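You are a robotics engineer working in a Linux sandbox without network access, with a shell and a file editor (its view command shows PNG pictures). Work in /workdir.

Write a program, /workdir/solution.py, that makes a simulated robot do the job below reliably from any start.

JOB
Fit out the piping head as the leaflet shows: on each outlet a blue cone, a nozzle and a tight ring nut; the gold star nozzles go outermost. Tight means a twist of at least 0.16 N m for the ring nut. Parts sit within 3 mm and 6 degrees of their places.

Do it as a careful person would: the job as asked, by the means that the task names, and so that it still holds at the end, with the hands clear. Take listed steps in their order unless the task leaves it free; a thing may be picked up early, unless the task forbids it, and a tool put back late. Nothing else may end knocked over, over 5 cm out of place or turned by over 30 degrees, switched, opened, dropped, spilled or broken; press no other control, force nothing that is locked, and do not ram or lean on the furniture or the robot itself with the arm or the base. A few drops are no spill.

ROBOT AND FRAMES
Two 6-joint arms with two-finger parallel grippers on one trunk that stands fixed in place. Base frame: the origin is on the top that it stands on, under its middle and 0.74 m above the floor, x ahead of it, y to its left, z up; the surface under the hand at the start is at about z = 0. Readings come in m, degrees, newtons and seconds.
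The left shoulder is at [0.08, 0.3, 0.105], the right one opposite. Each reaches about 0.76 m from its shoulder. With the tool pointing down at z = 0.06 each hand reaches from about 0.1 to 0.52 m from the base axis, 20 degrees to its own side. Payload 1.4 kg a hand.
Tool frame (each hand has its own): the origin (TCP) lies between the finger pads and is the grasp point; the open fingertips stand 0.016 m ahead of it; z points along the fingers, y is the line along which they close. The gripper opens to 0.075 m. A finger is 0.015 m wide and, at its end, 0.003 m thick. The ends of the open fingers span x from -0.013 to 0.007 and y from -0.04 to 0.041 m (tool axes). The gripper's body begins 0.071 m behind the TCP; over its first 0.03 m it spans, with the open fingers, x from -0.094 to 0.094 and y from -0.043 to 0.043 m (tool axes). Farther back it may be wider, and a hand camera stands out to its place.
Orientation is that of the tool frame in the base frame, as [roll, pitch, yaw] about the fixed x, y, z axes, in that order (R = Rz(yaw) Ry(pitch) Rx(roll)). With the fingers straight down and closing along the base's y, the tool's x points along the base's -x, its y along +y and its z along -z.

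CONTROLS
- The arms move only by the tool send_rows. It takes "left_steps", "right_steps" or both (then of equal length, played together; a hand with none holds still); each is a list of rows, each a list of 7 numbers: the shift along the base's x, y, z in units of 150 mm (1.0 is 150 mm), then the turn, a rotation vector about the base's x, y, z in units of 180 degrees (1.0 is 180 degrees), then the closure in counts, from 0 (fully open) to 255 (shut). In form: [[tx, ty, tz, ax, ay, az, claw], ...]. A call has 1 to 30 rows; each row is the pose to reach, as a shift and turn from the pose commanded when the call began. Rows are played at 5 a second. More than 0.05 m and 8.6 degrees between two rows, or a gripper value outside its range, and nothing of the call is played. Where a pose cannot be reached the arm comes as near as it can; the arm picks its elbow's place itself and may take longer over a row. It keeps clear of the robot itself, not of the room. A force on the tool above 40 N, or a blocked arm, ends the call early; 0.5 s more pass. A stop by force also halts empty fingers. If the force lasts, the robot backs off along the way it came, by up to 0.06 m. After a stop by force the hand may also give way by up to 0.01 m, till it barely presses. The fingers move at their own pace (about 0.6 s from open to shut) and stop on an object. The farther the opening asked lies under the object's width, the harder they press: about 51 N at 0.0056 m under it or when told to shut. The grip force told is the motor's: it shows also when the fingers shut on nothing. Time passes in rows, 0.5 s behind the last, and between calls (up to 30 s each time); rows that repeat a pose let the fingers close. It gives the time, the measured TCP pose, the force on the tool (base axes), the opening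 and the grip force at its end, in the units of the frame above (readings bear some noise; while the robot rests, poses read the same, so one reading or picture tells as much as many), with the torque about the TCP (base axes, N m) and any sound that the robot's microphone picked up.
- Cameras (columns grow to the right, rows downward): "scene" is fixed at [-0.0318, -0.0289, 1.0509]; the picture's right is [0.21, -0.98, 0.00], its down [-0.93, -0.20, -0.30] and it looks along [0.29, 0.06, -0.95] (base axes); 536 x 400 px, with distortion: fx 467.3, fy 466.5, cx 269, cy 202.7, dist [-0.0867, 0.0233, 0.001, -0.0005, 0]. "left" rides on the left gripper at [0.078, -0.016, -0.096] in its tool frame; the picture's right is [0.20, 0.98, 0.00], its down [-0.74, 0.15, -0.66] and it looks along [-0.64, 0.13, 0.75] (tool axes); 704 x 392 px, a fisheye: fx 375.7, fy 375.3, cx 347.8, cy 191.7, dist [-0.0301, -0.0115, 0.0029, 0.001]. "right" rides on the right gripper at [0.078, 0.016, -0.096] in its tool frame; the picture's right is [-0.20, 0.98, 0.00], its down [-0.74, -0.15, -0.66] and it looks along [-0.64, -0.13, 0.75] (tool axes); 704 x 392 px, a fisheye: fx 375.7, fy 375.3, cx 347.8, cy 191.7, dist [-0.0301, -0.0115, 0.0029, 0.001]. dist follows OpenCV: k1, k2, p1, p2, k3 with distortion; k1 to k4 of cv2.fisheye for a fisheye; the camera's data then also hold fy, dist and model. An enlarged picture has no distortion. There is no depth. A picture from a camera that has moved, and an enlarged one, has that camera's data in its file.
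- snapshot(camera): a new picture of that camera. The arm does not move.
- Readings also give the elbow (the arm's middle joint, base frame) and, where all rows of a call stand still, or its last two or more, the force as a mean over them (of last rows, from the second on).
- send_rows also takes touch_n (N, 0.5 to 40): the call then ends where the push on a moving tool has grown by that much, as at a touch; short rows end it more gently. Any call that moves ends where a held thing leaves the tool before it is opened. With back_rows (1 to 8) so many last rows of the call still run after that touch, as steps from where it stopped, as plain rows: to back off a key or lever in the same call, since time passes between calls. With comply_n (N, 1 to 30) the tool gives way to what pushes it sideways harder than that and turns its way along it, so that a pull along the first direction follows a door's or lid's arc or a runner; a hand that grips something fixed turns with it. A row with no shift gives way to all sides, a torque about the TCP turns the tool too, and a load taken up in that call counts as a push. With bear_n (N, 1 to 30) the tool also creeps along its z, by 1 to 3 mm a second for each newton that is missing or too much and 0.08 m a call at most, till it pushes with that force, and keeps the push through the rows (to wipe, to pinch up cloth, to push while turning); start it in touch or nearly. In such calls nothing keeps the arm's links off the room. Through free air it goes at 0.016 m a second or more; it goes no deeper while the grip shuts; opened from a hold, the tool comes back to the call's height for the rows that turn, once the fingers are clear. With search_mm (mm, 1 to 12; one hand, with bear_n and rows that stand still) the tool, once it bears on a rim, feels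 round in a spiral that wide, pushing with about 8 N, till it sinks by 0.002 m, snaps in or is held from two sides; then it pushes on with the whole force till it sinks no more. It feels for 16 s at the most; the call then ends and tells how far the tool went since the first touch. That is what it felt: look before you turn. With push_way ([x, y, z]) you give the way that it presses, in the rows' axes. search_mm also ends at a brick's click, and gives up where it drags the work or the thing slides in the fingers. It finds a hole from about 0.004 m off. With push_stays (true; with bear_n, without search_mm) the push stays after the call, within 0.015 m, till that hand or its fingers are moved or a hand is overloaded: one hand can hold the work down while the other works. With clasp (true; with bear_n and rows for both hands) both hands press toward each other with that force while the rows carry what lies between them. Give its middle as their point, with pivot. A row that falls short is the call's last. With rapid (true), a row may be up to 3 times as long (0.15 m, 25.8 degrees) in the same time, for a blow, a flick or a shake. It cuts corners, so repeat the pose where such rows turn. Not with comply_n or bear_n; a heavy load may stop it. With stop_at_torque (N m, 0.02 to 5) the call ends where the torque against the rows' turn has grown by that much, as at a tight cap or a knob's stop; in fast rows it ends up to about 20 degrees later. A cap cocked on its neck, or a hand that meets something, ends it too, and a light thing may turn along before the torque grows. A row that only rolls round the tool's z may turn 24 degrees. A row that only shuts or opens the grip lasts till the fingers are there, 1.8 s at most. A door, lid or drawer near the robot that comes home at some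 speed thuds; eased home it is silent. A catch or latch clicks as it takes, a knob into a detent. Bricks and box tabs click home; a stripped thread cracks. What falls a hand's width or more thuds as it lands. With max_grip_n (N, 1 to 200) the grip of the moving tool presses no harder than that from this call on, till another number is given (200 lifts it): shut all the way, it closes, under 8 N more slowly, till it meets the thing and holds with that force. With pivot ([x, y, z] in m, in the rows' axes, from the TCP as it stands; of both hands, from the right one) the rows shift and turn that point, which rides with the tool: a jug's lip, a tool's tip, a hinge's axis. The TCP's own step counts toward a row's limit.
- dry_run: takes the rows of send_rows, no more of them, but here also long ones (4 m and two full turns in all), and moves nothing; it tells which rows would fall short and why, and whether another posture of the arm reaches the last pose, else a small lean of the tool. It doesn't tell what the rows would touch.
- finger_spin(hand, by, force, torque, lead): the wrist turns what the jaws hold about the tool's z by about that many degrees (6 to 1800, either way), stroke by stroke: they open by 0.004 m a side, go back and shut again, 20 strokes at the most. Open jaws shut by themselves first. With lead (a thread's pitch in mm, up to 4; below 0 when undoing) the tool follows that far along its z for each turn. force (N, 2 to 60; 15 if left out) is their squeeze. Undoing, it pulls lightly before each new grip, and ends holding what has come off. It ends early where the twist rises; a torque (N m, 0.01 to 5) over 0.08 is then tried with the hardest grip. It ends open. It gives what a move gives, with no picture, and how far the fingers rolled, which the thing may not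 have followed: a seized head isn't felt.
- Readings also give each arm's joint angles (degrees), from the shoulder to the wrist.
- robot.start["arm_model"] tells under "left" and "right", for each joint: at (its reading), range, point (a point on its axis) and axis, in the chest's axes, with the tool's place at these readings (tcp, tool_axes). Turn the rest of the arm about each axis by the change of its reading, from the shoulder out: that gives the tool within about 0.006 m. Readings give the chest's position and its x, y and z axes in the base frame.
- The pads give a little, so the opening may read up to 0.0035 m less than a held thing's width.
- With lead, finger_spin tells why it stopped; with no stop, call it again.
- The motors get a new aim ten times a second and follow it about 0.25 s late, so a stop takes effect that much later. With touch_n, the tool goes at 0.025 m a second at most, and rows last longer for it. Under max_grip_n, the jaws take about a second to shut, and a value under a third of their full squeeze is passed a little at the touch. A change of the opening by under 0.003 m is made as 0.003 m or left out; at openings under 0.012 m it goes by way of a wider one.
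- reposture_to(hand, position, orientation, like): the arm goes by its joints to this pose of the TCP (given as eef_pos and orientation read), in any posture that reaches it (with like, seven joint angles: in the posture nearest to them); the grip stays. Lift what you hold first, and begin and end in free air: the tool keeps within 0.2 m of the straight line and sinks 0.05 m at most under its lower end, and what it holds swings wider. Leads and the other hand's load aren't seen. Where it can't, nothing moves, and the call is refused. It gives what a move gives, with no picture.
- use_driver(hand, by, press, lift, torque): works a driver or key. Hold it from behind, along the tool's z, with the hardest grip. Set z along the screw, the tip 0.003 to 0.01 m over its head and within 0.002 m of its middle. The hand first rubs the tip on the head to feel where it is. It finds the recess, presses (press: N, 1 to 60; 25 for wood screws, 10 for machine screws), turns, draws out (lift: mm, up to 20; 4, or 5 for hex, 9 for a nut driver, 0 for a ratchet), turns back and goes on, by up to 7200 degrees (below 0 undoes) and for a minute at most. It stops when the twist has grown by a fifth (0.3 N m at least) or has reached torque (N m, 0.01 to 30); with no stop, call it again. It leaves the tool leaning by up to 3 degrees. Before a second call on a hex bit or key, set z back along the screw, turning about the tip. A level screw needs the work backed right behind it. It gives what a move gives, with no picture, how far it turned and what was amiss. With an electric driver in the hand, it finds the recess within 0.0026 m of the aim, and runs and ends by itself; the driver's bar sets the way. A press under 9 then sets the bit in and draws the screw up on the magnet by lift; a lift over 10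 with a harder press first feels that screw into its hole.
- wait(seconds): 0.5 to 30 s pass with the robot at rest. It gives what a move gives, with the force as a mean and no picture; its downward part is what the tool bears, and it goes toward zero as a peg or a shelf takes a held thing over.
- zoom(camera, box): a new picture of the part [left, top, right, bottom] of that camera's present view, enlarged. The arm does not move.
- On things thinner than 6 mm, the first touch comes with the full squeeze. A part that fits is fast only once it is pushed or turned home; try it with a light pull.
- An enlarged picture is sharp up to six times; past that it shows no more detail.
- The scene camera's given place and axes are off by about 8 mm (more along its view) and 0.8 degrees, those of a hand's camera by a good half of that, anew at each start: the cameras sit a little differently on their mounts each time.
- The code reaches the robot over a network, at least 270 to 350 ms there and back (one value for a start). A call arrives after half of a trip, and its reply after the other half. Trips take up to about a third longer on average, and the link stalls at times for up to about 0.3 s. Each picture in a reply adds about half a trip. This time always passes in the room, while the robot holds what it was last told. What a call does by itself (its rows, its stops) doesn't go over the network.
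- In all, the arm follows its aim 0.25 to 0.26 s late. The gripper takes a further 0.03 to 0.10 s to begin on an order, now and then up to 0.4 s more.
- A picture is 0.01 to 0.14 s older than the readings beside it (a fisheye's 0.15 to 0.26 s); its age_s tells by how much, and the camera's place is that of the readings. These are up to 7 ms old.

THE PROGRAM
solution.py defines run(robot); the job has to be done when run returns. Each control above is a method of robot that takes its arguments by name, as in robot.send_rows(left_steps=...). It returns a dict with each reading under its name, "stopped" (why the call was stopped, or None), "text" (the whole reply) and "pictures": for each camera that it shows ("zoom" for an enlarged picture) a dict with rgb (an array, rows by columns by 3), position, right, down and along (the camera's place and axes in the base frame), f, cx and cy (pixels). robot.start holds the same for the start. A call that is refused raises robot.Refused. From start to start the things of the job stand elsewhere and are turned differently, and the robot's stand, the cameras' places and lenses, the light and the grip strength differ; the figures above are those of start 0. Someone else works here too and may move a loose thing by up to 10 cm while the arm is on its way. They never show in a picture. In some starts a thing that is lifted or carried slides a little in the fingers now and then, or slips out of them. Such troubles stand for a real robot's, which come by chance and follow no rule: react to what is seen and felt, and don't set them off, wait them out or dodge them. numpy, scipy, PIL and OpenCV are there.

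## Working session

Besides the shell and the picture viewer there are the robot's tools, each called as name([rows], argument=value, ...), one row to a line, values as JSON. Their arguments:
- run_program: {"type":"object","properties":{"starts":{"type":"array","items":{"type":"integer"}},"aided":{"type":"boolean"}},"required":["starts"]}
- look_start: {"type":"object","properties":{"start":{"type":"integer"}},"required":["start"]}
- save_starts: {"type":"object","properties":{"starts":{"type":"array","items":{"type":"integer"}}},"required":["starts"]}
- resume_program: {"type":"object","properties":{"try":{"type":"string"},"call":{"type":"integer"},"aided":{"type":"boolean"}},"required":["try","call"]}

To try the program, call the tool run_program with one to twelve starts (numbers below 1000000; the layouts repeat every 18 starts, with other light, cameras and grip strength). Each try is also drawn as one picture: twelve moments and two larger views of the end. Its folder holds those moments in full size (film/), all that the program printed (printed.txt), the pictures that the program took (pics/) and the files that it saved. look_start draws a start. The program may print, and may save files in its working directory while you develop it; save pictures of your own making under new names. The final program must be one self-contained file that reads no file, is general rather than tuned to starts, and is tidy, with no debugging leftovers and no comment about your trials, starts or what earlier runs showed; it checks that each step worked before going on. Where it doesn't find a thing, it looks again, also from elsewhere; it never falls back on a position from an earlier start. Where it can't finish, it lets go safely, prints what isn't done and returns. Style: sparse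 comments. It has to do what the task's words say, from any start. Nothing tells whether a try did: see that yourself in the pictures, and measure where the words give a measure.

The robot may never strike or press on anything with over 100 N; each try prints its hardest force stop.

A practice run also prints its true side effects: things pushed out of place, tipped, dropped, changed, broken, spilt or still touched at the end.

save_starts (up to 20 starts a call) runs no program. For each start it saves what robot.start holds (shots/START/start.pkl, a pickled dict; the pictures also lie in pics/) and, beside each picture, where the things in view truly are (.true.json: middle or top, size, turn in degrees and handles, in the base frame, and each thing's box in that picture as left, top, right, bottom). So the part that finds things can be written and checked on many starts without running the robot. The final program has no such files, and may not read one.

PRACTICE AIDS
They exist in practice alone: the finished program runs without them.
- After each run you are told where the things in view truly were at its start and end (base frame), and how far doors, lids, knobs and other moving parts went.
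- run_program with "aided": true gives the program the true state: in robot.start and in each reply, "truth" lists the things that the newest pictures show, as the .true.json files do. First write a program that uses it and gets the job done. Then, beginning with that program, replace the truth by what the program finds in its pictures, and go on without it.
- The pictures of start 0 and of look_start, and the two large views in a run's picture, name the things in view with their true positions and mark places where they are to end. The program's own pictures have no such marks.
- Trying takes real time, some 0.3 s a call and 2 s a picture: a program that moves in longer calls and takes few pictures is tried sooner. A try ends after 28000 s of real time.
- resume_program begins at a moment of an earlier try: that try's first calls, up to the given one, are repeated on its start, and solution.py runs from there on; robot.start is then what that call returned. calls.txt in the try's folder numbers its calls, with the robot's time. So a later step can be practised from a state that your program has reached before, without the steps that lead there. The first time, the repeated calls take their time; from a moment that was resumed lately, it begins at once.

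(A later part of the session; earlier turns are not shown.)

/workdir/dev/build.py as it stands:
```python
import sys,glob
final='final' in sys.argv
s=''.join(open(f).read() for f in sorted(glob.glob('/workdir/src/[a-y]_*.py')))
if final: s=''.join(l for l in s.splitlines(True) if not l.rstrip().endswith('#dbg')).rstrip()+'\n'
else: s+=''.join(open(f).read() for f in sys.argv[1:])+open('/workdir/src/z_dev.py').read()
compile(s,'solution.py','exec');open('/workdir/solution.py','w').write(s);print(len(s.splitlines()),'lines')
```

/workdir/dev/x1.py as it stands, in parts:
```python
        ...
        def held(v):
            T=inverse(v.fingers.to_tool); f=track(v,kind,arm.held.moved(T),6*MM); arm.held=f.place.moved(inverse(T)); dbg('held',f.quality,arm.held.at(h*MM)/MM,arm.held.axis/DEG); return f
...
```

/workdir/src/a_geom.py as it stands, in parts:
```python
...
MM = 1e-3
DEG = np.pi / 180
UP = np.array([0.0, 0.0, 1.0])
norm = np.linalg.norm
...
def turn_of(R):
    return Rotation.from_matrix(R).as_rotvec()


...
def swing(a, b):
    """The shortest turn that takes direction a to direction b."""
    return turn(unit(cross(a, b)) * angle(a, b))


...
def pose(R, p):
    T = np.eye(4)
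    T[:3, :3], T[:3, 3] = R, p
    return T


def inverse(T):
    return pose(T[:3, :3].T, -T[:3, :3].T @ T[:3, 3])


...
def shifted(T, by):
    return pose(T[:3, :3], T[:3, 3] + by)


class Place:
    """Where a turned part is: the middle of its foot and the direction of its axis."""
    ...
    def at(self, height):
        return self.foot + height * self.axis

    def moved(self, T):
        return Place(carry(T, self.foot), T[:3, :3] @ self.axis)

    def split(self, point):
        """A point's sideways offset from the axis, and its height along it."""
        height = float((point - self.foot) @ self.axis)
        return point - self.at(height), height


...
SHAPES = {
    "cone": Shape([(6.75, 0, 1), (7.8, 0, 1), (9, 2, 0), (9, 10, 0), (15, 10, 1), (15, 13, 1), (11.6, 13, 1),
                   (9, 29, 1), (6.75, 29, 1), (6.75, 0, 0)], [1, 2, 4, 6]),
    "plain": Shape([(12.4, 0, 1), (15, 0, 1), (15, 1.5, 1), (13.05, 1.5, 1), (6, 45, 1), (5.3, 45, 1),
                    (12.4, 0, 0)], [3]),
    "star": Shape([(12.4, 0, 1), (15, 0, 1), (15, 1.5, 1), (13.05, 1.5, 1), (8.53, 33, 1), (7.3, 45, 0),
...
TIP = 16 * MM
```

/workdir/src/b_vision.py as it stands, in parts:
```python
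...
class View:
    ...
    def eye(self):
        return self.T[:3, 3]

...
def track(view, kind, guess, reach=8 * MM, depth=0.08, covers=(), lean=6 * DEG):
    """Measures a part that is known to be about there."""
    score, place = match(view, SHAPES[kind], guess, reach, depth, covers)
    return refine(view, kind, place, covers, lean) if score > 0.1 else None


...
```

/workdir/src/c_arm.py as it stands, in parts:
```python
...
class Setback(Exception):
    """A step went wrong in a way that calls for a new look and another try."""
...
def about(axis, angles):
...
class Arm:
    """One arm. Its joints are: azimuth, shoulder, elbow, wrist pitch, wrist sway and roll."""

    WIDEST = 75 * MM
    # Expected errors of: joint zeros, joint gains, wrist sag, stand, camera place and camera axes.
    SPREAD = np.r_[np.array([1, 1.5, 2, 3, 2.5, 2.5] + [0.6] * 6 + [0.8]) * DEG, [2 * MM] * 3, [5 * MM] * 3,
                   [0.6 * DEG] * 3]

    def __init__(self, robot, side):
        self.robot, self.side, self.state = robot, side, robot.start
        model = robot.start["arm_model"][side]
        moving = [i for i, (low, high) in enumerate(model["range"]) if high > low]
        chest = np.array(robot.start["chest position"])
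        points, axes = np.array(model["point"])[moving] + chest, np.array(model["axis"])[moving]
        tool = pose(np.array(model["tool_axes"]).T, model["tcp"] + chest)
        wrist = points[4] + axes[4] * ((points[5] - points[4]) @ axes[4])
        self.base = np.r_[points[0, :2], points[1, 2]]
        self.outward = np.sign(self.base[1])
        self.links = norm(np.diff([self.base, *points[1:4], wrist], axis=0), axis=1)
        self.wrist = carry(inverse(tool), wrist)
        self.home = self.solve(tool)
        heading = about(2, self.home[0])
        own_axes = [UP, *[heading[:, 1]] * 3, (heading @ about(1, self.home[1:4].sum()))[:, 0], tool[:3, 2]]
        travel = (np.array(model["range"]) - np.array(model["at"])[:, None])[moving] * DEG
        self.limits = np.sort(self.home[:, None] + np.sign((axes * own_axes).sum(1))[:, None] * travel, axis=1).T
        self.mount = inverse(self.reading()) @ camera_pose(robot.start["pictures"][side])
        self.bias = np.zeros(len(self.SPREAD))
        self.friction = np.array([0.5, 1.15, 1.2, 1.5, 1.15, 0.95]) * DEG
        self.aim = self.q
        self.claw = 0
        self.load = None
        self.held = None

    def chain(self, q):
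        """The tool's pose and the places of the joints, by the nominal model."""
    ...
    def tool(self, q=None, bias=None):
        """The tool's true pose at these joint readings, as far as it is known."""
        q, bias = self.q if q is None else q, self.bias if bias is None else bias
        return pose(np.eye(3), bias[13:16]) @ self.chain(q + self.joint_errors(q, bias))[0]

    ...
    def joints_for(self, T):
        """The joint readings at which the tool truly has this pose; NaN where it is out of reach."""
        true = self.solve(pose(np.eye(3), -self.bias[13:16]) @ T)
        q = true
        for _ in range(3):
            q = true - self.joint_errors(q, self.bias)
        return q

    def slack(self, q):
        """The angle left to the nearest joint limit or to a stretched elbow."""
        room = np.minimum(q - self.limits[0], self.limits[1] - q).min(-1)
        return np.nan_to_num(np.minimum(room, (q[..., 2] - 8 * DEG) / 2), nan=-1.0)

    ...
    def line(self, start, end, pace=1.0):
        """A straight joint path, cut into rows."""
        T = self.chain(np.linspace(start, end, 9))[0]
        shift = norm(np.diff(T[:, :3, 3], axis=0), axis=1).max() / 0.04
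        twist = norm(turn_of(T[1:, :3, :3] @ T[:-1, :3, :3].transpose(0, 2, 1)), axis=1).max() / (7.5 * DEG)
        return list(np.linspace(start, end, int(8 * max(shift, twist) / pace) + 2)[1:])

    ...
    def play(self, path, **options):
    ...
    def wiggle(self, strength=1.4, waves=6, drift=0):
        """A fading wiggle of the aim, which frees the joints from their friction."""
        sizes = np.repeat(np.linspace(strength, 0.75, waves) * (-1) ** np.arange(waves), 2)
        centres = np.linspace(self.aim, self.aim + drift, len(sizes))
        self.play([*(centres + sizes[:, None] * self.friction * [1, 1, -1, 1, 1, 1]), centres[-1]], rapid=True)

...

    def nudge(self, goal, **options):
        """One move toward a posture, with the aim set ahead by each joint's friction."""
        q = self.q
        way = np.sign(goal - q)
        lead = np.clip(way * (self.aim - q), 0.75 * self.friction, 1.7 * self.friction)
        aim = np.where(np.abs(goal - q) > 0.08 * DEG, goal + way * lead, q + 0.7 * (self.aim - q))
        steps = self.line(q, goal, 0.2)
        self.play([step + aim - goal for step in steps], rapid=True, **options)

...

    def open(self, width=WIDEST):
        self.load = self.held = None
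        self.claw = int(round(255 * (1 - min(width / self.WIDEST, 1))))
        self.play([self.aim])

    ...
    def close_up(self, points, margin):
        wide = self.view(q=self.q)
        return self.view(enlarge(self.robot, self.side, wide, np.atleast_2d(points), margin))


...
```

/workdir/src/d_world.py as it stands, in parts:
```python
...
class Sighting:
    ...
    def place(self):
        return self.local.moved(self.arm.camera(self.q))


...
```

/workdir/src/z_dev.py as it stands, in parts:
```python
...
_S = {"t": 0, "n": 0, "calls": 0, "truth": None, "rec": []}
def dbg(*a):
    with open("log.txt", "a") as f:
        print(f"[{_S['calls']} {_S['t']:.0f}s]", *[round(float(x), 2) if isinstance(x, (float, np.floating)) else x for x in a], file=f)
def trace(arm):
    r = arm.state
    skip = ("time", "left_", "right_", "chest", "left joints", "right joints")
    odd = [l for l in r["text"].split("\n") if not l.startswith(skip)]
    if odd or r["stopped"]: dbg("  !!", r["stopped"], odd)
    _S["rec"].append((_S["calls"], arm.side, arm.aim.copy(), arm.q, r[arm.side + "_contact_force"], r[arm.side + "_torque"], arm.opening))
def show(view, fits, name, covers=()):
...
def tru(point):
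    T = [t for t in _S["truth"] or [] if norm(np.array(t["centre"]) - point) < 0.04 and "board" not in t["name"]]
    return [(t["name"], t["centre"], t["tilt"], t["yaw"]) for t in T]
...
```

View /workdir/v/a.png

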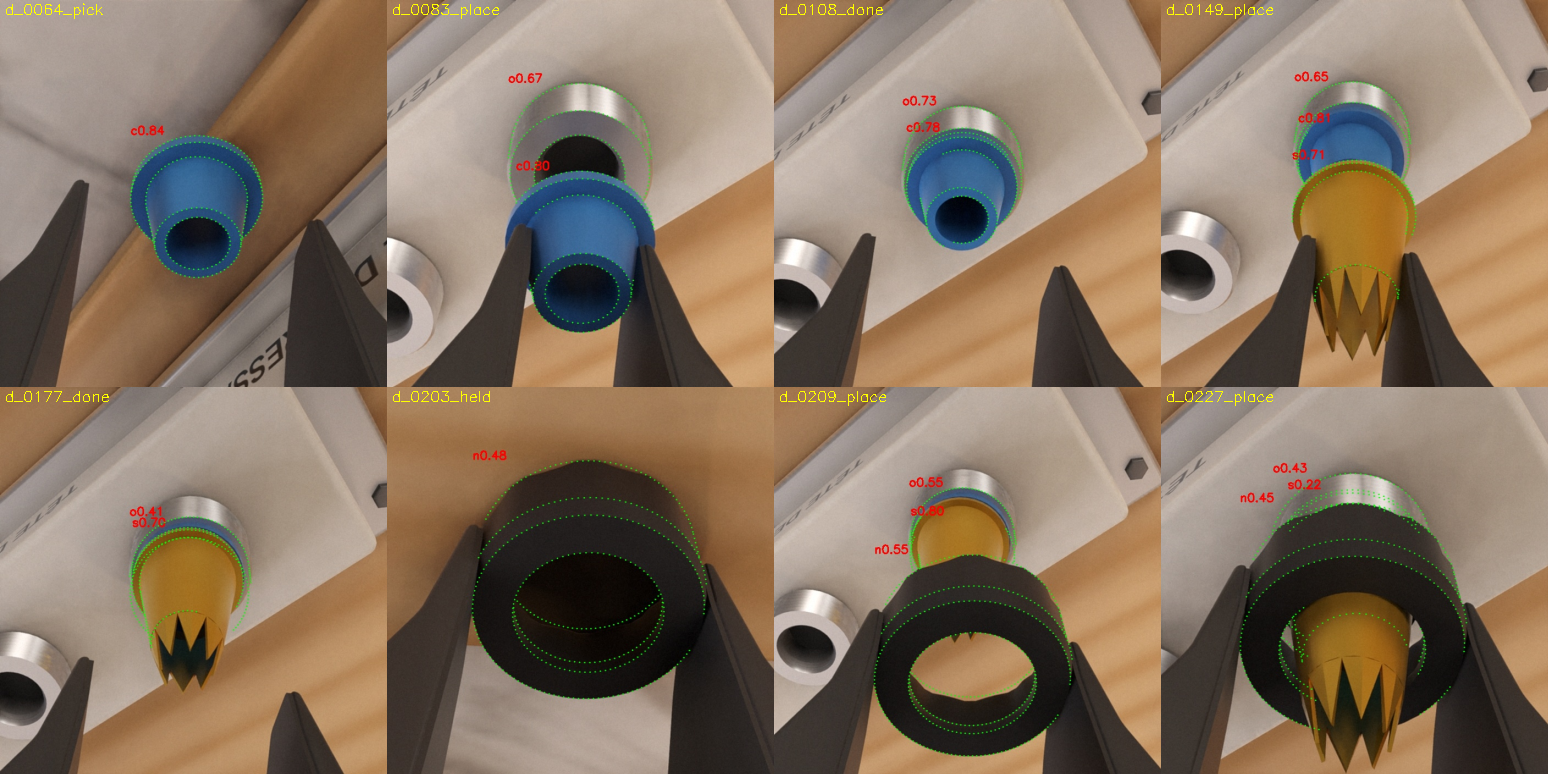

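```bash
cd /workdir && python3 -c "
import pickle,numpy as np
np.set_printoptions(precision=2,suppress=True,linewidth=220,sign=' ',floatmode='fixed')
R=pickle.load(open('runs/007_start9/rec.pkl','rb'))
p=None
for c,side,aim,q,F,Tq,w in R:
    if side!='left': continue
    if p is not None and (76<c<101 or 112<c<136): print(c,'da',np.degrees(aim-p[0])[:5],'dq',np.degrees(q-p[1])[:5],'a-q',np.degrees(aim-q)[:5])
    p=(aim,q)
"
```

```text
77 da [ 0.05 -0.09 -0.92  1.25 -0.90] dq [ 0.09  0.10 -0.45  0.75 -0.12] a-q [-0.11 -0.06 -0.90  0.77 -0.88]
78 da [-0.41 -0.93  0.27 -2.25  0.26] dq [-0.25 -0.10 -0.03 -0.37  0.02] a-q [-0.26 -0.89 -0.60 -1.12 -0.63]
79 da [ 0.75  0.27  0.18  0.33  0.19] dq [ 0.31  0.05 -0.00 -0.15  0.00] a-q [ 0.18 -0.67 -0.42 -0.64 -0.45]
80 da [-0.75  0.20  0.12  1.92  0.13] dq [-0.32 -0.05 -0.02  0.37 -0.01] a-q [-0.25 -0.42 -0.27  0.91 -0.30]
81 da [ 0.75  0.13  0.08 -2.25  0.09] dq [ 0.31 -0.01  0.08 -0.27  0.01] a-q [ 0.19 -0.28 -0.28 -1.07 -0.22]
82 da [-0.75  0.08  0.08  0.32  0.07] dq [-0.30  0.05 -0.12  0.08  0.00] a-q [-0.27 -0.24 -0.07 -0.82 -0.15]
84 da [ 0.08  1.30  3.43 -2.92  0.05] dq [-0.02 -0.03  1.91 -2.18  0.11] a-q [-0.16  1.08  1.45 -1.56 -0.22]
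85 da [ 0.05  0.22  0.55 -0.44 -0.74] dq [ 0.09 -0.00  0.73 -0.73 -0.10] a-q [-0.21  1.31  1.26 -1.27 -0.86]
86 da [-0.26  0.23 -2.35  2.69  0.26] dq [-0.18  0.05 -0.10  0.34 -0.02] a-q [-0.28  1.48 -0.99  1.08 -0.59]
87 da [ 0.75  0.17 -0.09 -0.32  0.18] dq [ 0.20  0.40 -0.17  0.28 -0.02] a-q [ 0.27  1.26 -0.90  0.47 -0.40]
88 da [-0.75 -2.34  1.89 -1.93  0.12] dq [-0.20 -0.16  0.01 -0.36  0.01] a-q [-0.29 -0.93  0.97 -1.09 -0.29]
90 da [ 0.09  1.89  1.47 -1.55  0.09] dq [ 0.00  0.15  1.07 -1.22  0.10] a-q [-0.20  0.81  1.37 -1.42 -0.30]
91 da [ 0.06 -0.24  0.40 -0.30 -0.64] dq [-0.04 -0.11  0.76 -0.76 -0.20] a-q [-0.10  0.68  1.01 -0.96 -0.75]
92 da [ 0.03 -0.20 -2.27  2.55  1.73] dq [ 0.01  0.05 -0.20  0.47  0.29] a-q [-0.09  0.43 -1.06  1.12  0.68]
93 da [ 0.03 -0.13 -0.16 -0.34 -1.73] dq [-0.01 -0.01 -0.26  0.07 -0.19] a-q [-0.05  0.31 -0.96  0.71 -0.85]
95 da [ 0.01  0.72  2.93 -3.01  0.25] dq [-0.00  0.06  0.63 -0.89  0.01] a-q [-0.03  0.97  1.34 -1.40 -0.60]
96 da [ 0.01  0.10  0.44 -0.28  0.18] dq [-0.04 -0.02  0.55 -0.53 -0.10] a-q [ 0.02  1.09  1.24 -1.15 -0.32]
97 da [ 0.46  0.12 -2.24  2.53  1.33] dq [ 0.30  0.02 -0.21  0.50  0.19] a-q [ 0.18  1.19 -0.79  0.88  0.82]
98 da [-0.75  0.11  1.80 -2.25 -0.25] dq [-0.30 -0.02  0.05 -0.23  0.01] a-q [-0.27  1.32  0.95 -1.14  0.57]
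99 da [ 0.75  0.13 -0.29  0.34 -0.17] dq [ 0.31  0.35 -0.01 -0.04 -0.01] a-q [ 0.17  1.10  0.68 -0.76  0.41]
100 da [-0.75 -2.18 -0.20  0.23 -0.12] dq [-0.26  0.02 -0.12  0.10  0.00] a-q [-0.32 -1.11  0.59 -0.63  0.28]
113 da [ 0.53  2.80 -1.20 -1.01  1.25] dq [ 0.34  1.61 -0.16 -0.25  0.30] a-q [ 0.40  1.48 -0.91 -1.03  0.89]
114 da [-0.12  0.61  0.27  2.25 -0.27] dq [ 0.08  0.87 -0.26  0.59 -0.03] a-q [ 0.20  1.22 -0.38  0.63  0.65]
115 da [ 0.34 -0.37  4.13 -5.11 -0.20] dq [ 0.16  0.11  2.21 -3.02 -0.07] a-q [ 0.38  0.75  1.55 -1.46  0.53]
116 da [-0.11 -1.71  0.65 -0.33  0.46] dq [ 0.06 -0.10  0.83 -0.63  0.10] a-q [ 0.20 -0.86  1.37 -1.16  0.89]
117 da [-0.06  0.26 -2.45  2.58 -0.27] dq [ 0.01 -0.04 -0.02  0.26 -0.00] a-q [ 0.13 -0.56 -1.06  1.16  0.63]
118 da [-0.04  0.17 -0.16 -0.35 -0.19] dq [-0.05  0.04 -0.34  0.10 -0.10] a-q [ 0.14 -0.43 -0.88  0.71  0.54]
119 da [-0.04  0.13  1.96 -0.21  0.46] dq [-0.07 -0.06  1.00 -0.23  0.08] a-q [ 0.16 -0.24  0.08  0.73  0.91]
120 da [-0.05  0.07 -1.80  0.56 -0.27] dq [-0.07  0.07 -0.47  0.40 -0.00] a-q [ 0.18 -0.23 -1.25  0.89  0.64]
122 da [-0.06 -0.72  4.29 -4.56 -0.19] dq [ 0.04 -0.01  1.91 -2.39  0.01] a-q [ 0.09 -0.94  1.14 -1.28  0.43]
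123 da [-0.03  2.23  1.52 -1.94 -0.13] dq [-0.15  0.09  1.81 -2.31 -0.09] a-q [ 0.22  1.20  0.85 -0.91  0.40]
124 da [ 0.37  0.34 -2.04  2.40  0.58] dq [ 0.22 -0.02 -0.02  0.04  0.10] a-q [ 0.36  1.55 -1.18  1.45  0.87]
125 da [-0.11  0.36 -0.28  0.33 -0.26] dq [ 0.01  0.21 -0.10  0.70 -0.02] a-q [ 0.24  1.70 -1.35  1.09  0.63]
126 da [-0.07  0.15 -0.18 -2.58 -0.19] dq [ 0.02  0.41 -0.37 -0.55  0.01] a-q [ 0.15  1.44 -1.16 -0.94  0.43]
127 da [-0.05 -2.57  2.25  2.25 -0.13] dq [-0.07 -0.12  0.20  0.21 -0.01] a-q [ 0.18 -1.01  0.88  1.10  0.31]
128 da [-0.05 -0.15 -0.27 -0.33 -0.09] dq [ 0.03  0.01  0.07  0.02 -0.01] a-q [ 0.10 -1.17  0.55  0.74  0.22]
130 da [ 0.44 -0.81  1.17 -2.92  0.82] dq [ 0.11 -0.09  0.31 -0.72  0.02] a-q [ 0.43 -1.89  1.42 -1.46  1.02]
131 da [-0.13 -0.72  0.52 -0.34  0.16] dq [-0.03 -0.49  0.46 -0.67  0.02] a-q [ 0.33 -2.12  1.48 -1.13  1.16]
132 da [ 0.13 -0.07 -0.44  2.59  0.14] dq [ 0.09 -0.31  0.23  0.39  0.39] a-q [ 0.37 -1.88  0.80  1.07  0.91]
133 da [-0.11  0.56 -1.87 -0.32 -2.02] dq [ 0.03 -0.23 -0.09  0.21 -0.30] a-q [ 0.23 -1.09 -0.99  0.54 -0.82]
134 da [-0.07  2.25 -0.09 -1.93  0.25] dq [-0.02  0.13 -0.03 -0.90  0.02] a-q [ 0.18  1.04 -1.04 -0.49 -0.59]
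135 da [-0.05  0.17  0.31  2.25  0.18] dq [-0.01  0.12 -0.13  0.31 -0.01] a-q [ 0.13  1.09 -0.60  1.45 -0.41]
```

```bash
cd /workdir && cat > dev/plot.py <<'E'
import cv2,numpy as np
def scatter(x,y,xr,yr,title='',c=None,size=400):
    im=np.full((size,size,3),255,np.uint8)
    X=lambda v:int((v-xr[0])/(xr[1]-xr[0])*size); Y=lambda v:int(size-(v-yr[0])/(yr[1]-yr[0])*size)
    for r,f,h in ((xr,X,0),(yr,Y,1)):
        st=10**np.floor(np.log10((r[1]-r[0])/2.5))
        for v in np.arange(np.ceil(r[0]/st)*st,r[1],st):
            col=(0,0,0) if abs(v)<1e-9 else (210,210,210)
            cv2.line(im,(0,f(v)) if h else (f(v),0),(size,f(v)) if h else (f(v),size),col,1)
            cv2.putText(im,f'{v:g}'[:5],(2,f(v)) if h else (f(v),size-3),0,0.35,(90,90,90))
    for i,(a,b) in enumerate(zip(x,y)): cv2.circle(im,(X(a),Y(b)),2,(200,0,0) if c is None else c[i],-1)
    cv2.putText(im,title,(30,15),0,0.5,(0,0,0)); cv2.rectangle(im,(0,0),(size-1,size-1),(0,0,0))
    return im
E
python3 -c "
import sys;sys.path.insert(0,'dev')
from plot import *
import pickle
R=[r for r in pickle.load(open('runs/007_start9/rec.pkl','rb')) if r[1]=='left']
T={int(l.split()[0]):float(l.split()[1]) for l in open('runs/007_start9/calls.txt') if l[0].isdigit()}
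E=[];D=[];C=[]
for p,r in zip(R,R[1:]):
    if 48<r[0]<214 and T[r[0]]-T[r[0]-1]<1.7:
        E.append(np.degrees(r[2]-p[3]));D.append(np.degrees(r[3]-p[3]));C.append((0,0,255) if r[3][1]>np.radians(50) else (200,0,0))
E=np.array(E);D=np.array(D)
ims=[scatter(E[:,j],D[:,j],(-4,4),(-3,3),str(j),C) for j in range(6)]
cv2.imwrite('v/a.png',np.vstack([np.hstack(ims[:3]),np.hstack(ims[3:])]))
"
```

```text
(no output)
```

View /workdir/v/a.png

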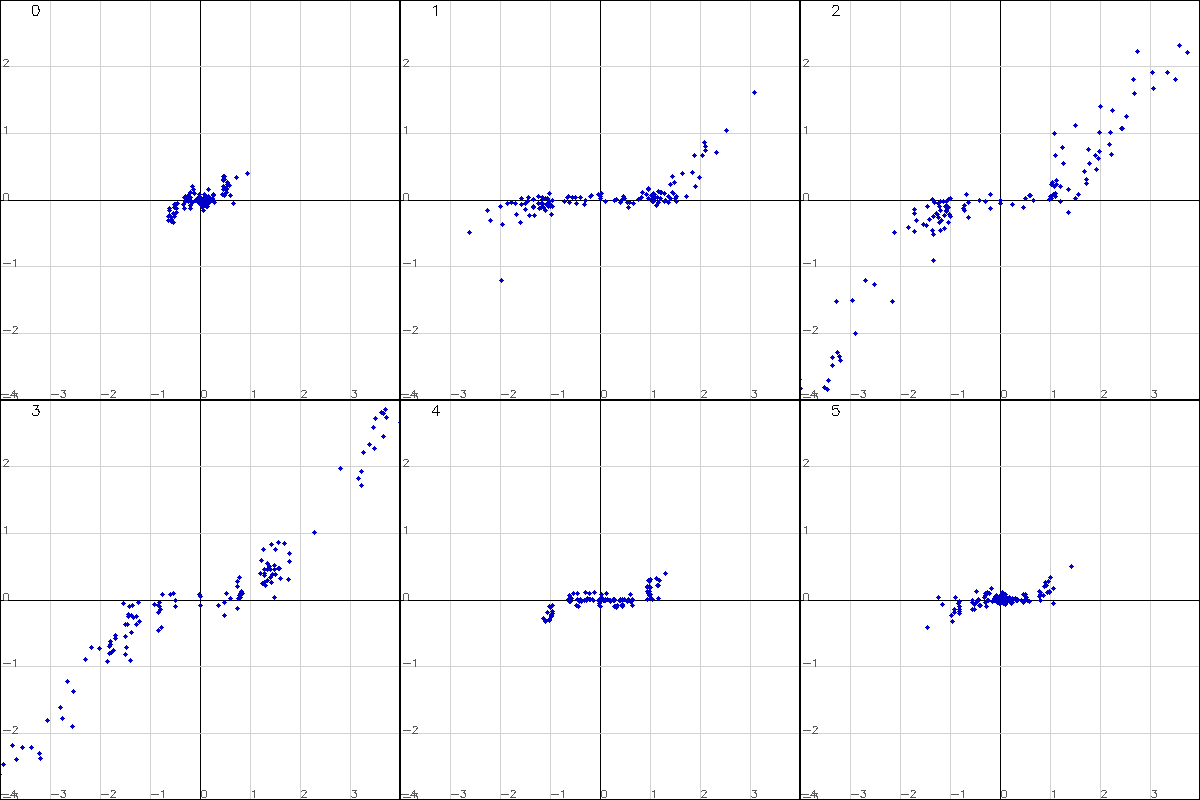

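```bash
cd /workdir && cat > dev/an2.py <<'E'
exec(open('dev/lib.py').read());sys.path.insert(0,'dev')
from plot import *
class Rb: start=pickle.load(open('shots/9/start.pkl','rb'))
arm=Arm(Rb,'left')
R=[r for r in pickle.load(open('runs/007_start9/rec.pkl','rb')) if r[1]=='left' and 10<r[0]<214]
def jac(q):
    T=arm.chain(q)[0];J=[]
    for e in np.eye(6):
        U=arm.chain(q+1e-5*e)[0];J.append(np.r_[U[:3,3]-T[:3,3],turn_of(U[:3,:3]@T[:3,:3].T)]/1e-5)
    return np.array(J)
tau=np.array([-jac(r[3])@np.r_[r[4],r[5]] for r in R]);e=np.array([(r[2]-r[3])/DEG for r in R])
C=[(0,0,255) if 112<r[0]<136 else (200,0,0) for r in R]
ims=[scatter(e[:,j],tau[:,j],(-3,3),(-3.5,3.5) if j<3 else (-.6,.6),str(j),C) for j in range(6)]
cv2.imwrite('v/a.png',np.vstack([np.hstack(ims[:3]),np.hstack(ims[3:])]))
for r,t,x in zip(R,tau,e):
    if 113<r[0]<125: print(r[0],x,t,r[3]/DEG)
E
python3 dev/an2.py
```

```text
114 [ 0.2   1.22 -0.38  0.63  0.65  0.5 ] [ 0.19 -0.94 -2.2  -1.6  -0.05  0.08] [-17.55  34.37  56.08  87.83  -0.56   1.25]
115 [ 0.38  0.75  1.55 -1.46  0.53  0.66] [ 0.6   0.66  0.58  0.09 -0.21  0.13] [-17.39  34.48  58.29  84.81  -0.64   1.51]
116 [ 0.2  -0.86  1.37 -1.16  0.89  0.5 ] [ 0.59  0.76  1.43  0.88 -0.21  0.09] [-17.33  34.38  59.12  84.19  -0.54   1.47]
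117 [ 0.13 -0.56 -1.06  1.16  0.63  0.34] [ 0.2  -0.63 -0.56 -0.07 -0.03  0.02] [-17.31  34.34  59.09  84.45  -0.55   1.49]
118 [ 0.14 -0.43 -0.88  0.71  0.54  0.28] [-0.13 -0.88 -1.3  -0.7   0.08  0.  ] [-17.36  34.38  58.76  84.55  -0.64   1.44]
119 [ 0.16 -0.24  0.08  0.73  0.91  0.16] [-0.12  0.74  1.38  0.9   0.1  -0.01] [-17.43  34.32  59.75  84.31  -0.56   1.47]
120 [ 0.18 -0.23 -1.25  0.89  0.64  0.18] [-0.17 -0.89 -1.42 -0.8   0.13 -0.03] [-17.5   34.38  59.28  84.72  -0.56   1.4 ]
122 [ 0.09 -0.94  1.14 -1.28  0.43  0.09] [-0.13  0.62  1.88  1.47  0.12 -0.02] [-17.46  34.37  61.19  82.32  -0.55   1.44]
123 [ 0.22  1.2   0.85 -0.91  0.4   0.12] [-0.12  0.88  0.75  0.11  0.09 -0.03] [-17.62  34.46  63.    80.02  -0.64   1.38]
124 [ 0.36  1.55 -1.18  1.45  0.87  0.06] [-0.15 -0.46 -1.4  -1.1   0.12 -0.03] [-17.39  34.44  62.99  80.05  -0.54   1.41]
```

View /workdir/v/a.png

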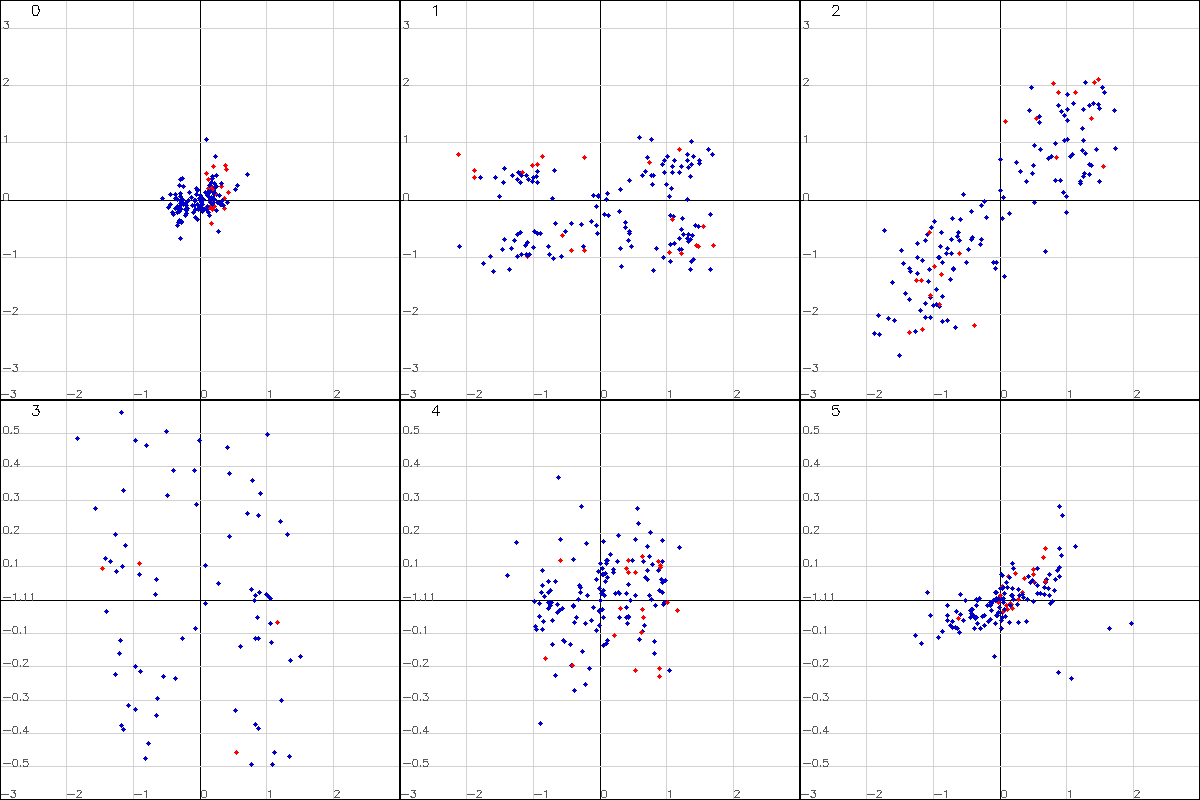

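```bash
cd /workdir && ls runs/004_start0 runs/003_start0; tail -n 45 runs/004_start0/solution.py; cat dev/an1.py; python3 -c "
import pickle
s=pickle.load(open('shots/9/start.pkl','rb'));print(s.keys());print(s['text'])"
```

```text
runs/003_start0:
calls.txt
film
film.png
pics
printed.txt
solution.py

runs/004_start0:
calls.txt
film
film.png
log.pkl
pics
printed.txt
solution.py
LOG=[]
class Arm:
    def __init__(s,robot,side):
        s.robot=robot;s.side=side;s.k=Kin(robot.start,side);s.qc=readq(robot.start,side);s.qc=s.k.q0.copy();s.Tc=s.k.fk(s.qc);s.claw=0;s.r=robot.start
    def rows(s,Ts): return [list(map(float,np.r_[(T[:3,3]-s.Tc[:3,3])/0.15,logr(T[:3,:3]@s.Tc[:3,:3].T)/np.pi,s.claw])) for T in Ts]
    def send(s,qs,**kw):
        for i in range(0,len(qs),30):
            part=qs[i:i+30];Ts=[s.k.fk(q) for q in part]
            r=s.robot.send_rows(**{s.side+'_steps':s.rows(Ts)},**kw)
            s.Tc=Ts[-1];s.qc=part[-1].copy();s.r=r
            LOG.append(('move',s.side,s.qc.copy(),{k:v for k,v in r.items() if k not in('pictures',)},len(part)))
            if r['stopped'] or 'reach' in r['text']: print('!!',r['stopped'],[l for l in r['text'].split('\n') if 'reach' in l])
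        return r
    def goq(s,q,step=1.0,hold=0,**kw):
        n=1
        while True:
            qs=[s.qc+(q-s.qc)*i/n for i in range(n+1)];Ts=[s.k.fk(x) for x in qs]
            if all(np.linalg.norm(a[:3,3]-b[:3,3])<0.04*step and np.linalg.norm(logr(a[:3,:3]@b[:3,:3].T))<np.radians(8)*step for a,b in zip(Ts,Ts[1:])):break
            n+=1
        return s.send(qs[1:]+[q]*hold,**kw)
    def go(s,T,**kw):
        q=s.k.ik(T,s.qc)
        if q is None: print('no ik',T[:3,3]);return None
        return s.goq(q,**kw)
    def q(s): return readq(s.r,s.side)
    def snap(s):
        p=s.robot.snapshot(camera=s.side)['pictures'][s.side];LOG.append(('pic',s.side,s.q(),p));return p
    def zoom(s,box):
        p=s.robot.zoom(camera=s.side,box=[int(b) for b in box])['pictures']['zoom'];LOG.append(('zoom',s.side,s.q(),p,box));return p
def run(robot):
    rng=np.random.default_rng(0)
    LOG.append(('start',{k:v for k,v in robot.start.items()}))
    for side in ('left','right'):
        a=Arm(robot,side); sg=1 if side=='left' else -1
        a.send([a.qc])
        a.go(pose(toolR(-sg*45,15),[0.28,sg*0.1,0.14]))
        base=a.qc.copy()
        for j in range(6):
            for d in [0.5,1,1.5,2,3,4,4.2,4.4,4,3,2,1,0,-1,-2,-3,-4,-4.2,-4.4,0]:
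                q=base.copy();q[j]+=np.radians(d);a.goq(q)
        for i in range(25):
            T=pose(toolR(-sg*45+rng.uniform(-60,60),rng.uniform(0,30)),[rng.uniform(0.2,0.36),sg*rng.uniform(0.05,0.3),rng.uniform(0.11,0.14)])
            if a.go(T): a.send([a.qc])
        a.goq(a.k.q0)
    pickle.dump(LOG,open('log.pkl','wb'))
import sys; sys.path.insert(0,'dev')
from k0 import *
np.set_printoptions(precision=2,suppress=True,linewidth=200)
L=pickle.load(open('runs/004_start0/log.pkl','rb'))
st=L[0][1]
side='left'
k=Kin(st,side)
M=[l for l in L if l[0]=='move' and l[1]==side]
errs=[]
for l in M:
    T=k.fk(readq(l[3],side));Tr=readpose(l[3],side)
    errs.append(np.r_[(T[:3,3]-Tr[:3,3])*1000,np.degrees(logr(T[:3,:3]@Tr[:3,:3].T))])
print('fk err',np.abs(errs).max(0),np.std(errs,0))
print(np.degrees(M[0][2]),np.degrees(readq(M[0][3],side)))
base=M[1][2];print(np.degrees(base),np.degrees(readq(M[1][3],side)-base))
for j in range(6):
    S=M[2+20*j:22+20*j]
    print('joint',j)
    if j==0: print(' cmd',np.array([np.degrees(l[2]-base)[j] for l in S]))
    print(' got',np.array([np.degrees(readq(l[3],side)-base)[j] for l in S]))
    tau=[]
    for l in S:
        T,J=k.fk(readq(l[3],side),True); tau.append(J.T@np.r_[l[3][side+'_contact_force'],l[3][side+'_torque']])
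    print(' tau',np.array(tau)[:,j])
    print(' all end',np.degrees(readq(S[-1][3],side)-base))
dict_keys(['stopped', 'text', 'time', 'left_eef_pos', 'left_orientation', 'left_contact_force', 'left_torque', 'left_grip_width', 'left_grip_force', 'left_joint angles', 'left_elbow', 'right_eef_pos', 'right_orientation', 'right_contact_force', 'right_torque', 'right_grip_width', 'right_grip_force', 'right_joint angles', 'right_elbow', 'chest position', 'chest axes', 'pictures', 'arm_model'])
time: 0.0
left_eef_pos: [0.3983, 0.2921, 0.1154]
left_orientation: [-178.8, -0.2, -179.5]
left_contact_force: [0.9, 0.4, 0.3]
left_torque: [-0.02, -0.02, -0.01]
left_grip_width: 0.075
left_grip_force: 0.1
left_joint angles: [0.6, 24.9, 0.0, 76.4, 78.9, 88.8, 1.1]
left_elbow: [0.1911, 0.2989, 0.3449]
right_eef_pos: [0.3985, -0.2919, 0.1224]
right_orientation: [178.8, -0.6, 179.6]
right_contact_force: [0.4, 0.8, 0.1]
right_torque: [0.0, -0.03, 0.01]
right_grip_width: 0.075
right_grip_force: 0.1
right_joint angles: [0.7, 25.5, 0.0, 73.9, 81.2, 88.8, 1.1]
right_elbow: [0.1941, -0.298, 0.343]
chest position: [0.0001, -0.0, 0.1052]
chest axes: [[1.0, 0.0, 0.0], [0.0, 1.0, 0.0], [0.0, 0.0, 1.0]]
```

```bash
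cd /workdir && python3 dev/an1.py | grep -v tau
```

```text
fk err [0.74 0.44 0.59 0.14 0.15 0.11] [0.22 0.2  0.21 0.05 0.05 0.05]
[ 0.61 24.82 76.52 78.54 88.93  0.9 ] [ 0.6 24.8 76.5 78.5 88.9  0.9]
[42.25  1.3  99.14 64.57 89.29 -2.67] [-0.25  1.1  -0.84  1.53 -0.89  0.67]
joint 0
 cmd [ 0.5  1.   1.5  2.   3.   4.   4.2  4.4  4.   3.   2.   1.   0.  -1.  -2.  -3.  -4.  -4.2 -4.4  0. ]
 got [ 0.05  0.55  1.15  1.65  2.65  3.65  3.75  4.05  4.05  3.65  2.55  1.65  0.45 -0.35 -1.45 -2.35 -3.35 -3.55 -3.75 -0.25]
 all end [-0.25  0.9  -0.44  0.93 -0.49  0.47]
joint 1
 got [ 0.9  0.9  1.   1.1  2.   3.   3.   3.1  3.1  3.1  3.   2.6  1.6  0.4 -0.6 -1.7 -2.8 -2.8 -3.  -0.8]
 all end [-0.15 -0.8  -0.34  0.83 -0.49  0.47]
joint 2
 got [-0.24  0.06  0.56  1.16  2.16  3.06  3.46  3.46  3.46  3.46  3.36  2.26  1.66  0.06 -0.64 -1.64 -2.64 -2.84 -3.14 -0.44]
 all end [-0.05 -0.7  -0.44  0.73 -0.49  0.37]
joint 3
 got [ 0.83  0.83  0.83  0.93  1.93  2.63  2.93  3.23  3.33  3.23  3.23  2.63  1.23  0.53 -0.67 -1.37 -2.57 -2.97 -2.97 -1.57]
 all end [-0.05 -0.5  -0.34 -1.57 -0.39  0.37]
joint 4
 got [-0.39  0.01  0.41  0.61  1.91  2.91  3.31  3.51  3.51  3.41  3.01  2.41  1.11 -0.09 -0.69 -1.99 -2.79 -3.09 -3.49 -1.49]
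 all end [ 0.05 -0.5  -0.14 -0.77 -1.49  0.37]
joint 5
 got [ 0.37  0.57  0.87  1.17  2.17  3.17  3.57  3.67  3.67  3.57  2.97  1.97  0.77 -0.23 -0.93 -2.13 -3.23 -3.33 -3.73 -1.23]
 all end [ 0.15 -0.4  -0.14 -0.67 -0.69 -1.23]
```

```bash
cd /workdir && grep -E "^\[44 .*(left|right|board|outlet)" runs/007_start9/log.txt; python3 - <<'E'
import re
p='src/c_arm.py';s=open(p).read()
a=s.index('    def nudge(');b=s.index('    def open(')
s=s[:a]+'''    def nudge(self, move):
        """Turns the joints by these small angles, with each aim set ahead by the joint's friction."""
        q, way = self.q, np.sign(move)
        sense = (way > 0).astype(int), np.arange(6)
        share = np.minimum(0.5 + np.abs(move) / DEG, 1)
        lead = np.where(way, way * share * self.drag[sense], 0.3 * (self.aim - q))
        self.play([step + lead for step in self.line(q, q + move, 0.2)], rapid=True)
        short = way * (move - (self.q - q))
        stuck = (way != 0) & (short > 0.7 * np.abs(move))
        self.drag[sense] += 0.5 * np.clip(short, -0.6 * DEG, 0.6 * DEG) + 0.15 * stuck * self.FRICTION
        self.drag = np.clip(self.drag, 0.5 * self.FRICTION, 2.2 * self.FRICTION)

    def servo(self, T, within=0.8 * MM, tries=6):
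        """Brings the fingertips to a nearby pose. A joint stays still if moving it would scatter more than it mends."""
        goal = self.joints_for(T)
        if self.slack(goal) < -1.5 * DEG:
            raise Setback(f"the {self.side} arm cannot reach there")
        near = self.tool(goal + 1e-3 * np.eye(6))
        tip = np.array([0, 0, TIP + 5 * MM, 1])
        J = np.c_[((near - T) @ tip)[:, :3] * [1, 1, 0.7], 0.04 * turn_of(near[:, :3, :3] @ T[:3, :3].T)].T / 1e-3
        subsets = (np.arange(1, 64)[:, None] >> np.arange(6)) & 1
        solvers = np.linalg.pinv(J * subsets[:, None], rcond=1e-6) * subsets[..., None]
        scatter = subsets @ (norm(J, axis=0) * 0.1 * self.FRICTION) ** 2
        misses = []  #dbg
        for _ in range(tries):
            error = J @ (goal - self.q)
            misses.append(norm(error) / MM)  #dbg
            if norm(error) < within:
                break
            moves = solvers @ error
            self.nudge(moves[np.argmin(((error - moves @ J.T) ** 2).sum(1) + scatter)])
        dbg("  servo", np.array(misses), ((self.tool() - T) @ tip)[:3] / MM, (self.q - goal) / DEG, self.drag.ravel() / DEG)  #dbg

    def glide(self, T, step=15 * MM, within=0.8 * MM, tries=6):
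        """Goes to a pose along a straight line, with corrections on the way."""
        way = T[:3, 3] - self.tool()[:3, 3]
        count = int(norm(way) / step) + 1
        for left in range(count - 1, 0, -1):
            self.servo(shifted(T, -way * left / count), max(within, 3 * MM), min(tries, 2))
        self.servo(T, within, tries)

'''+s[b:]
s=s.replace('''        self.friction = np.array([0.5, 1.15, 1.2, 1.5, 1.15, 0.95]) * DEG
''','''        self.drag = np.array([self.FRICTION] * 2)
''').replace('self.friction','self.FRICTION').replace('''    WIDEST = 75 * MM
''','''    WIDEST = 75 * MM
    FRICTION = np.array([0.5, 1.3, 1.25, 1.35, 1.15, 0.95]) * DEG
''')
open(p,'w').write(s)
E
```

```text
[44 68s] outlet [251.4  89.2  58. ] [ 1.5  1.3 57.3] 2 0.36
[44 68s] outlet [251.6  19.1  56.8] [ 1.5  0.5 57.3] 3 0.74
[44 68s] outlet [251.9 -51.1  56.6] [ 2.4  0.  57.2] 3 0.63
[44 68s] outlet [ 252.8 -121.3   57.3] [ 2.  -1.5 57.2] 3 0.61
[44 68s] board [328. -16.] 0.5 head [ 1.8 -0.2 57.3]
[44 68s] left [ 1.3  0.1 -0.1  3.3  0.7 -0.7  0.3 -0.1  0.1  0.1  0.5 -0.  -0.2] [ 0.5 -0.3  0.5 -3.  -1.6 -5.3] [0.1 0.5 0.5]
[44 68s] right [-0.1 -0.5  0.5  0.6 -2.5  0.1  0.3  0.1 -0.6 -0.2 -0.7  0.2  0.6] [-0.5  0.3  0.  -3.6 -0.1  2.8] [ 0.1  0.5 -0.4]
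```

```bash
cd /workdir && python3 - <<'E'
import pickle,numpy as np,json
s=pickle.load(open('shots/9/start.pkl','rb'))
for p in s['pictures'].values(): p['rgb']=None
def conv(o):
    if isinstance(o,dict): return {k:conv(v) for k,v in o.items()}
    if isinstance(o,np.ndarray): return o.tolist()
    return o
aim=[r for r in pickle.load(open('runs/007_start9/rec.pkl','rb')) if r[0]==208][0][2]
open('dev/x2.py','w').write('START='+repr(conv(s))+'\nAIM='+repr(aim.tolist())+'''
def run(robot):
    now=robot.start; dbg(list(now))
    for p in START['pictures'].values(): p['rgb']=np.zeros((392,704,3),np.uint8)
    robot.start=START; arm=Arm(robot,'left'); arm.state=now; arm.aim=np.array(AIM); arm.claw=255
    arm.bias=np.r_[np.array([1.3,.1,-.1,3.3,.7,-.7,.3,-.1,.1,.1,.5,0,-.2])*DEG,np.array([.5,-.3,.5,-3,-1.6,-5.3])*MM,np.array([.1,.5,.5])*DEG]
    arm.held=Place([-1.7e-3,.3e-3,18.1e-3],-UP); noz=Place([.2529,.0847,.0653],[.004,.007,1]); kind='nut'
    def look(tag,hold=True):
        v=arm.close_up([noz.foot,arm.held.moved(arm.tool()).at(.009)],34*MM); T=inverse(v.fingers.to_tool)
        f=track(v,kind,arm.held.moved(T),10*MM)
        if hold: arm.held=f.place.moved(inverse(T))
        cov=[(SHAPES[kind],f.place)]; e=track(v,'star',noz,8*MM,0.04,cov,2*DEG); show(v,[f,e],tag,cov)
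        dbg(tag,f.quality,f.place.foot/MM,f.place.axis/DEG,'in tool',f.place.moved(inverse(T)).at(.009)/MM,e and (e.quality,e.share,e.place.foot/MM),[t for t in tru(f.middle) if 'nut' in t[0]])
        return e
    noz=Place(look('a').place.foot,noz.axis)
    d=noz.foot-arm.base; spin=np.arctan2(d[1],d[0])
    def target(up):
        R=swing(UP,noz.axis)@about(2,spin)@about(1,np.pi)@swing(arm.held.axis,-UP); return pose(R,noz.at(up*MM)-R@arm.held.foot)
    arm.glide(target(27)); noz=Place(look('b').place.foot,noz.axis)
    arm.glide(target(4),step=10*MM); look('c')
    arm.servo(target(-3),tries=2); look('d')
    arm.play([arm.q],rapid=True); arm.wiggle(drift=arm.joints_for(target(-9))-arm.q); look('e'); dbg(arm.state['left_contact_force'])
    dbg('READY',arm.aim.tolist())
    for by,tq in ((360,0.2),(720,0.2),(720,0.2),(360,0.3),(360,0.45),(360,0.7),(360,1.2)):
        r=robot.finger_spin(hand='left',by=by,force=15,torque=tq,lead=2); arm.state=r; arm.aim=arm.q; trace(arm); dbg(arm.tool()[:3,3]/MM,arm.q/DEG,r['left_torque'])
        look('spun',False)
        if by==360: dbg(_S['truth'] and [t for t in _S['truth'] if 'nut' in t['name'] or 'head' in t['name']])
''')
E
python3 dev/build.py dev/x2.py
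```

```text
1273 lines
```

resume_program(try="007_start9", call=208, aided=true)

```text
start 9: the program ran to its end; ended at 767 s after 29 calls; force stops 0; side effects: none; picture: runs/008_start9/film.png
truly, at the start (base frame, m): piping head middle [0.26, -0.02, 0.036], turned -90.0 degrees; blue cone middle [0.254, 0.325, 0.027], turned 121.0 degrees; star nozzle middle [0.428, 0.19, 0.035], turned 32.0 degrees; blue cone middle [0.186, 0.024, 0.027], turned -91.0 degrees; plain nozzle middle [0.381, -0.122, 0.035], turned 122.0 degrees; blue cone middle [0.163, -0.198, 0.015], turned -79.0 degrees; plain nozzle middle [0.464, -0.231, 0.035], turned -150.0 degrees; blue cone middle [0.255, -0.332, 0.027], turned -95.0 degrees; star nozzle middle [0.454, 0.111, 0.035], turned 155.0 degrees; ring nut middle [0.459, 0.252, 0.021], turned -81.0 degrees; ring nut middle [0.449, -0.013, 0.021], turned -16.0 degrees; ring nut middle [0.474, -0.12, 0.021], turned -143.0 degrees; ring nut middle [0.435, -0.314, 0.021], turned 71.0 degrees; nozzle board middle [0.335, -0.02, 0.011], turned -90.0 degrees; piping head leaflet middle [0.615, -0.02, 0.133], turned -90.0 degrees
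truly, at the end (base frame, m): piping head middle [0.26, -0.02, 0.036], turned -90.0 degrees; blue cone middle [0.254, 0.325, 0.027], turned 121.0 degrees; star nozzle middle [0.26, 0.084, 0.086], turned 0.0 degrees; blue cone middle [0.26, 0.084, 0.065], turned -71.0 degrees; blue cone middle [0.163, -0.198, 0.015], turned -79.0 degrees; plain nozzle middle [0.464, -0.231, 0.035], turned -150.0 degrees; blue cone middle [0.255, -0.332, 0.027], turned -95.0 degrees; star nozzle middle [0.454, 0.111, 0.035], turned 155.0 degrees; ring nut middle [0.26, 0.085, 0.065], turned 124.0 degrees; ring nut middle [0.449, -0.013, 0.021], turned -16.0 degrees; ring nut middle [0.474, -0.12, 0.021], turned -143.0 degrees; ring nut middle [0.435, -0.314, 0.021], turned 71.0 degrees; nozzle board middle [0.335, -0.02, 0.011], turned -90.0 degrees; piping head leaflet middle [0.615, -0.02, 0.133], turned -90.0 degrees
```

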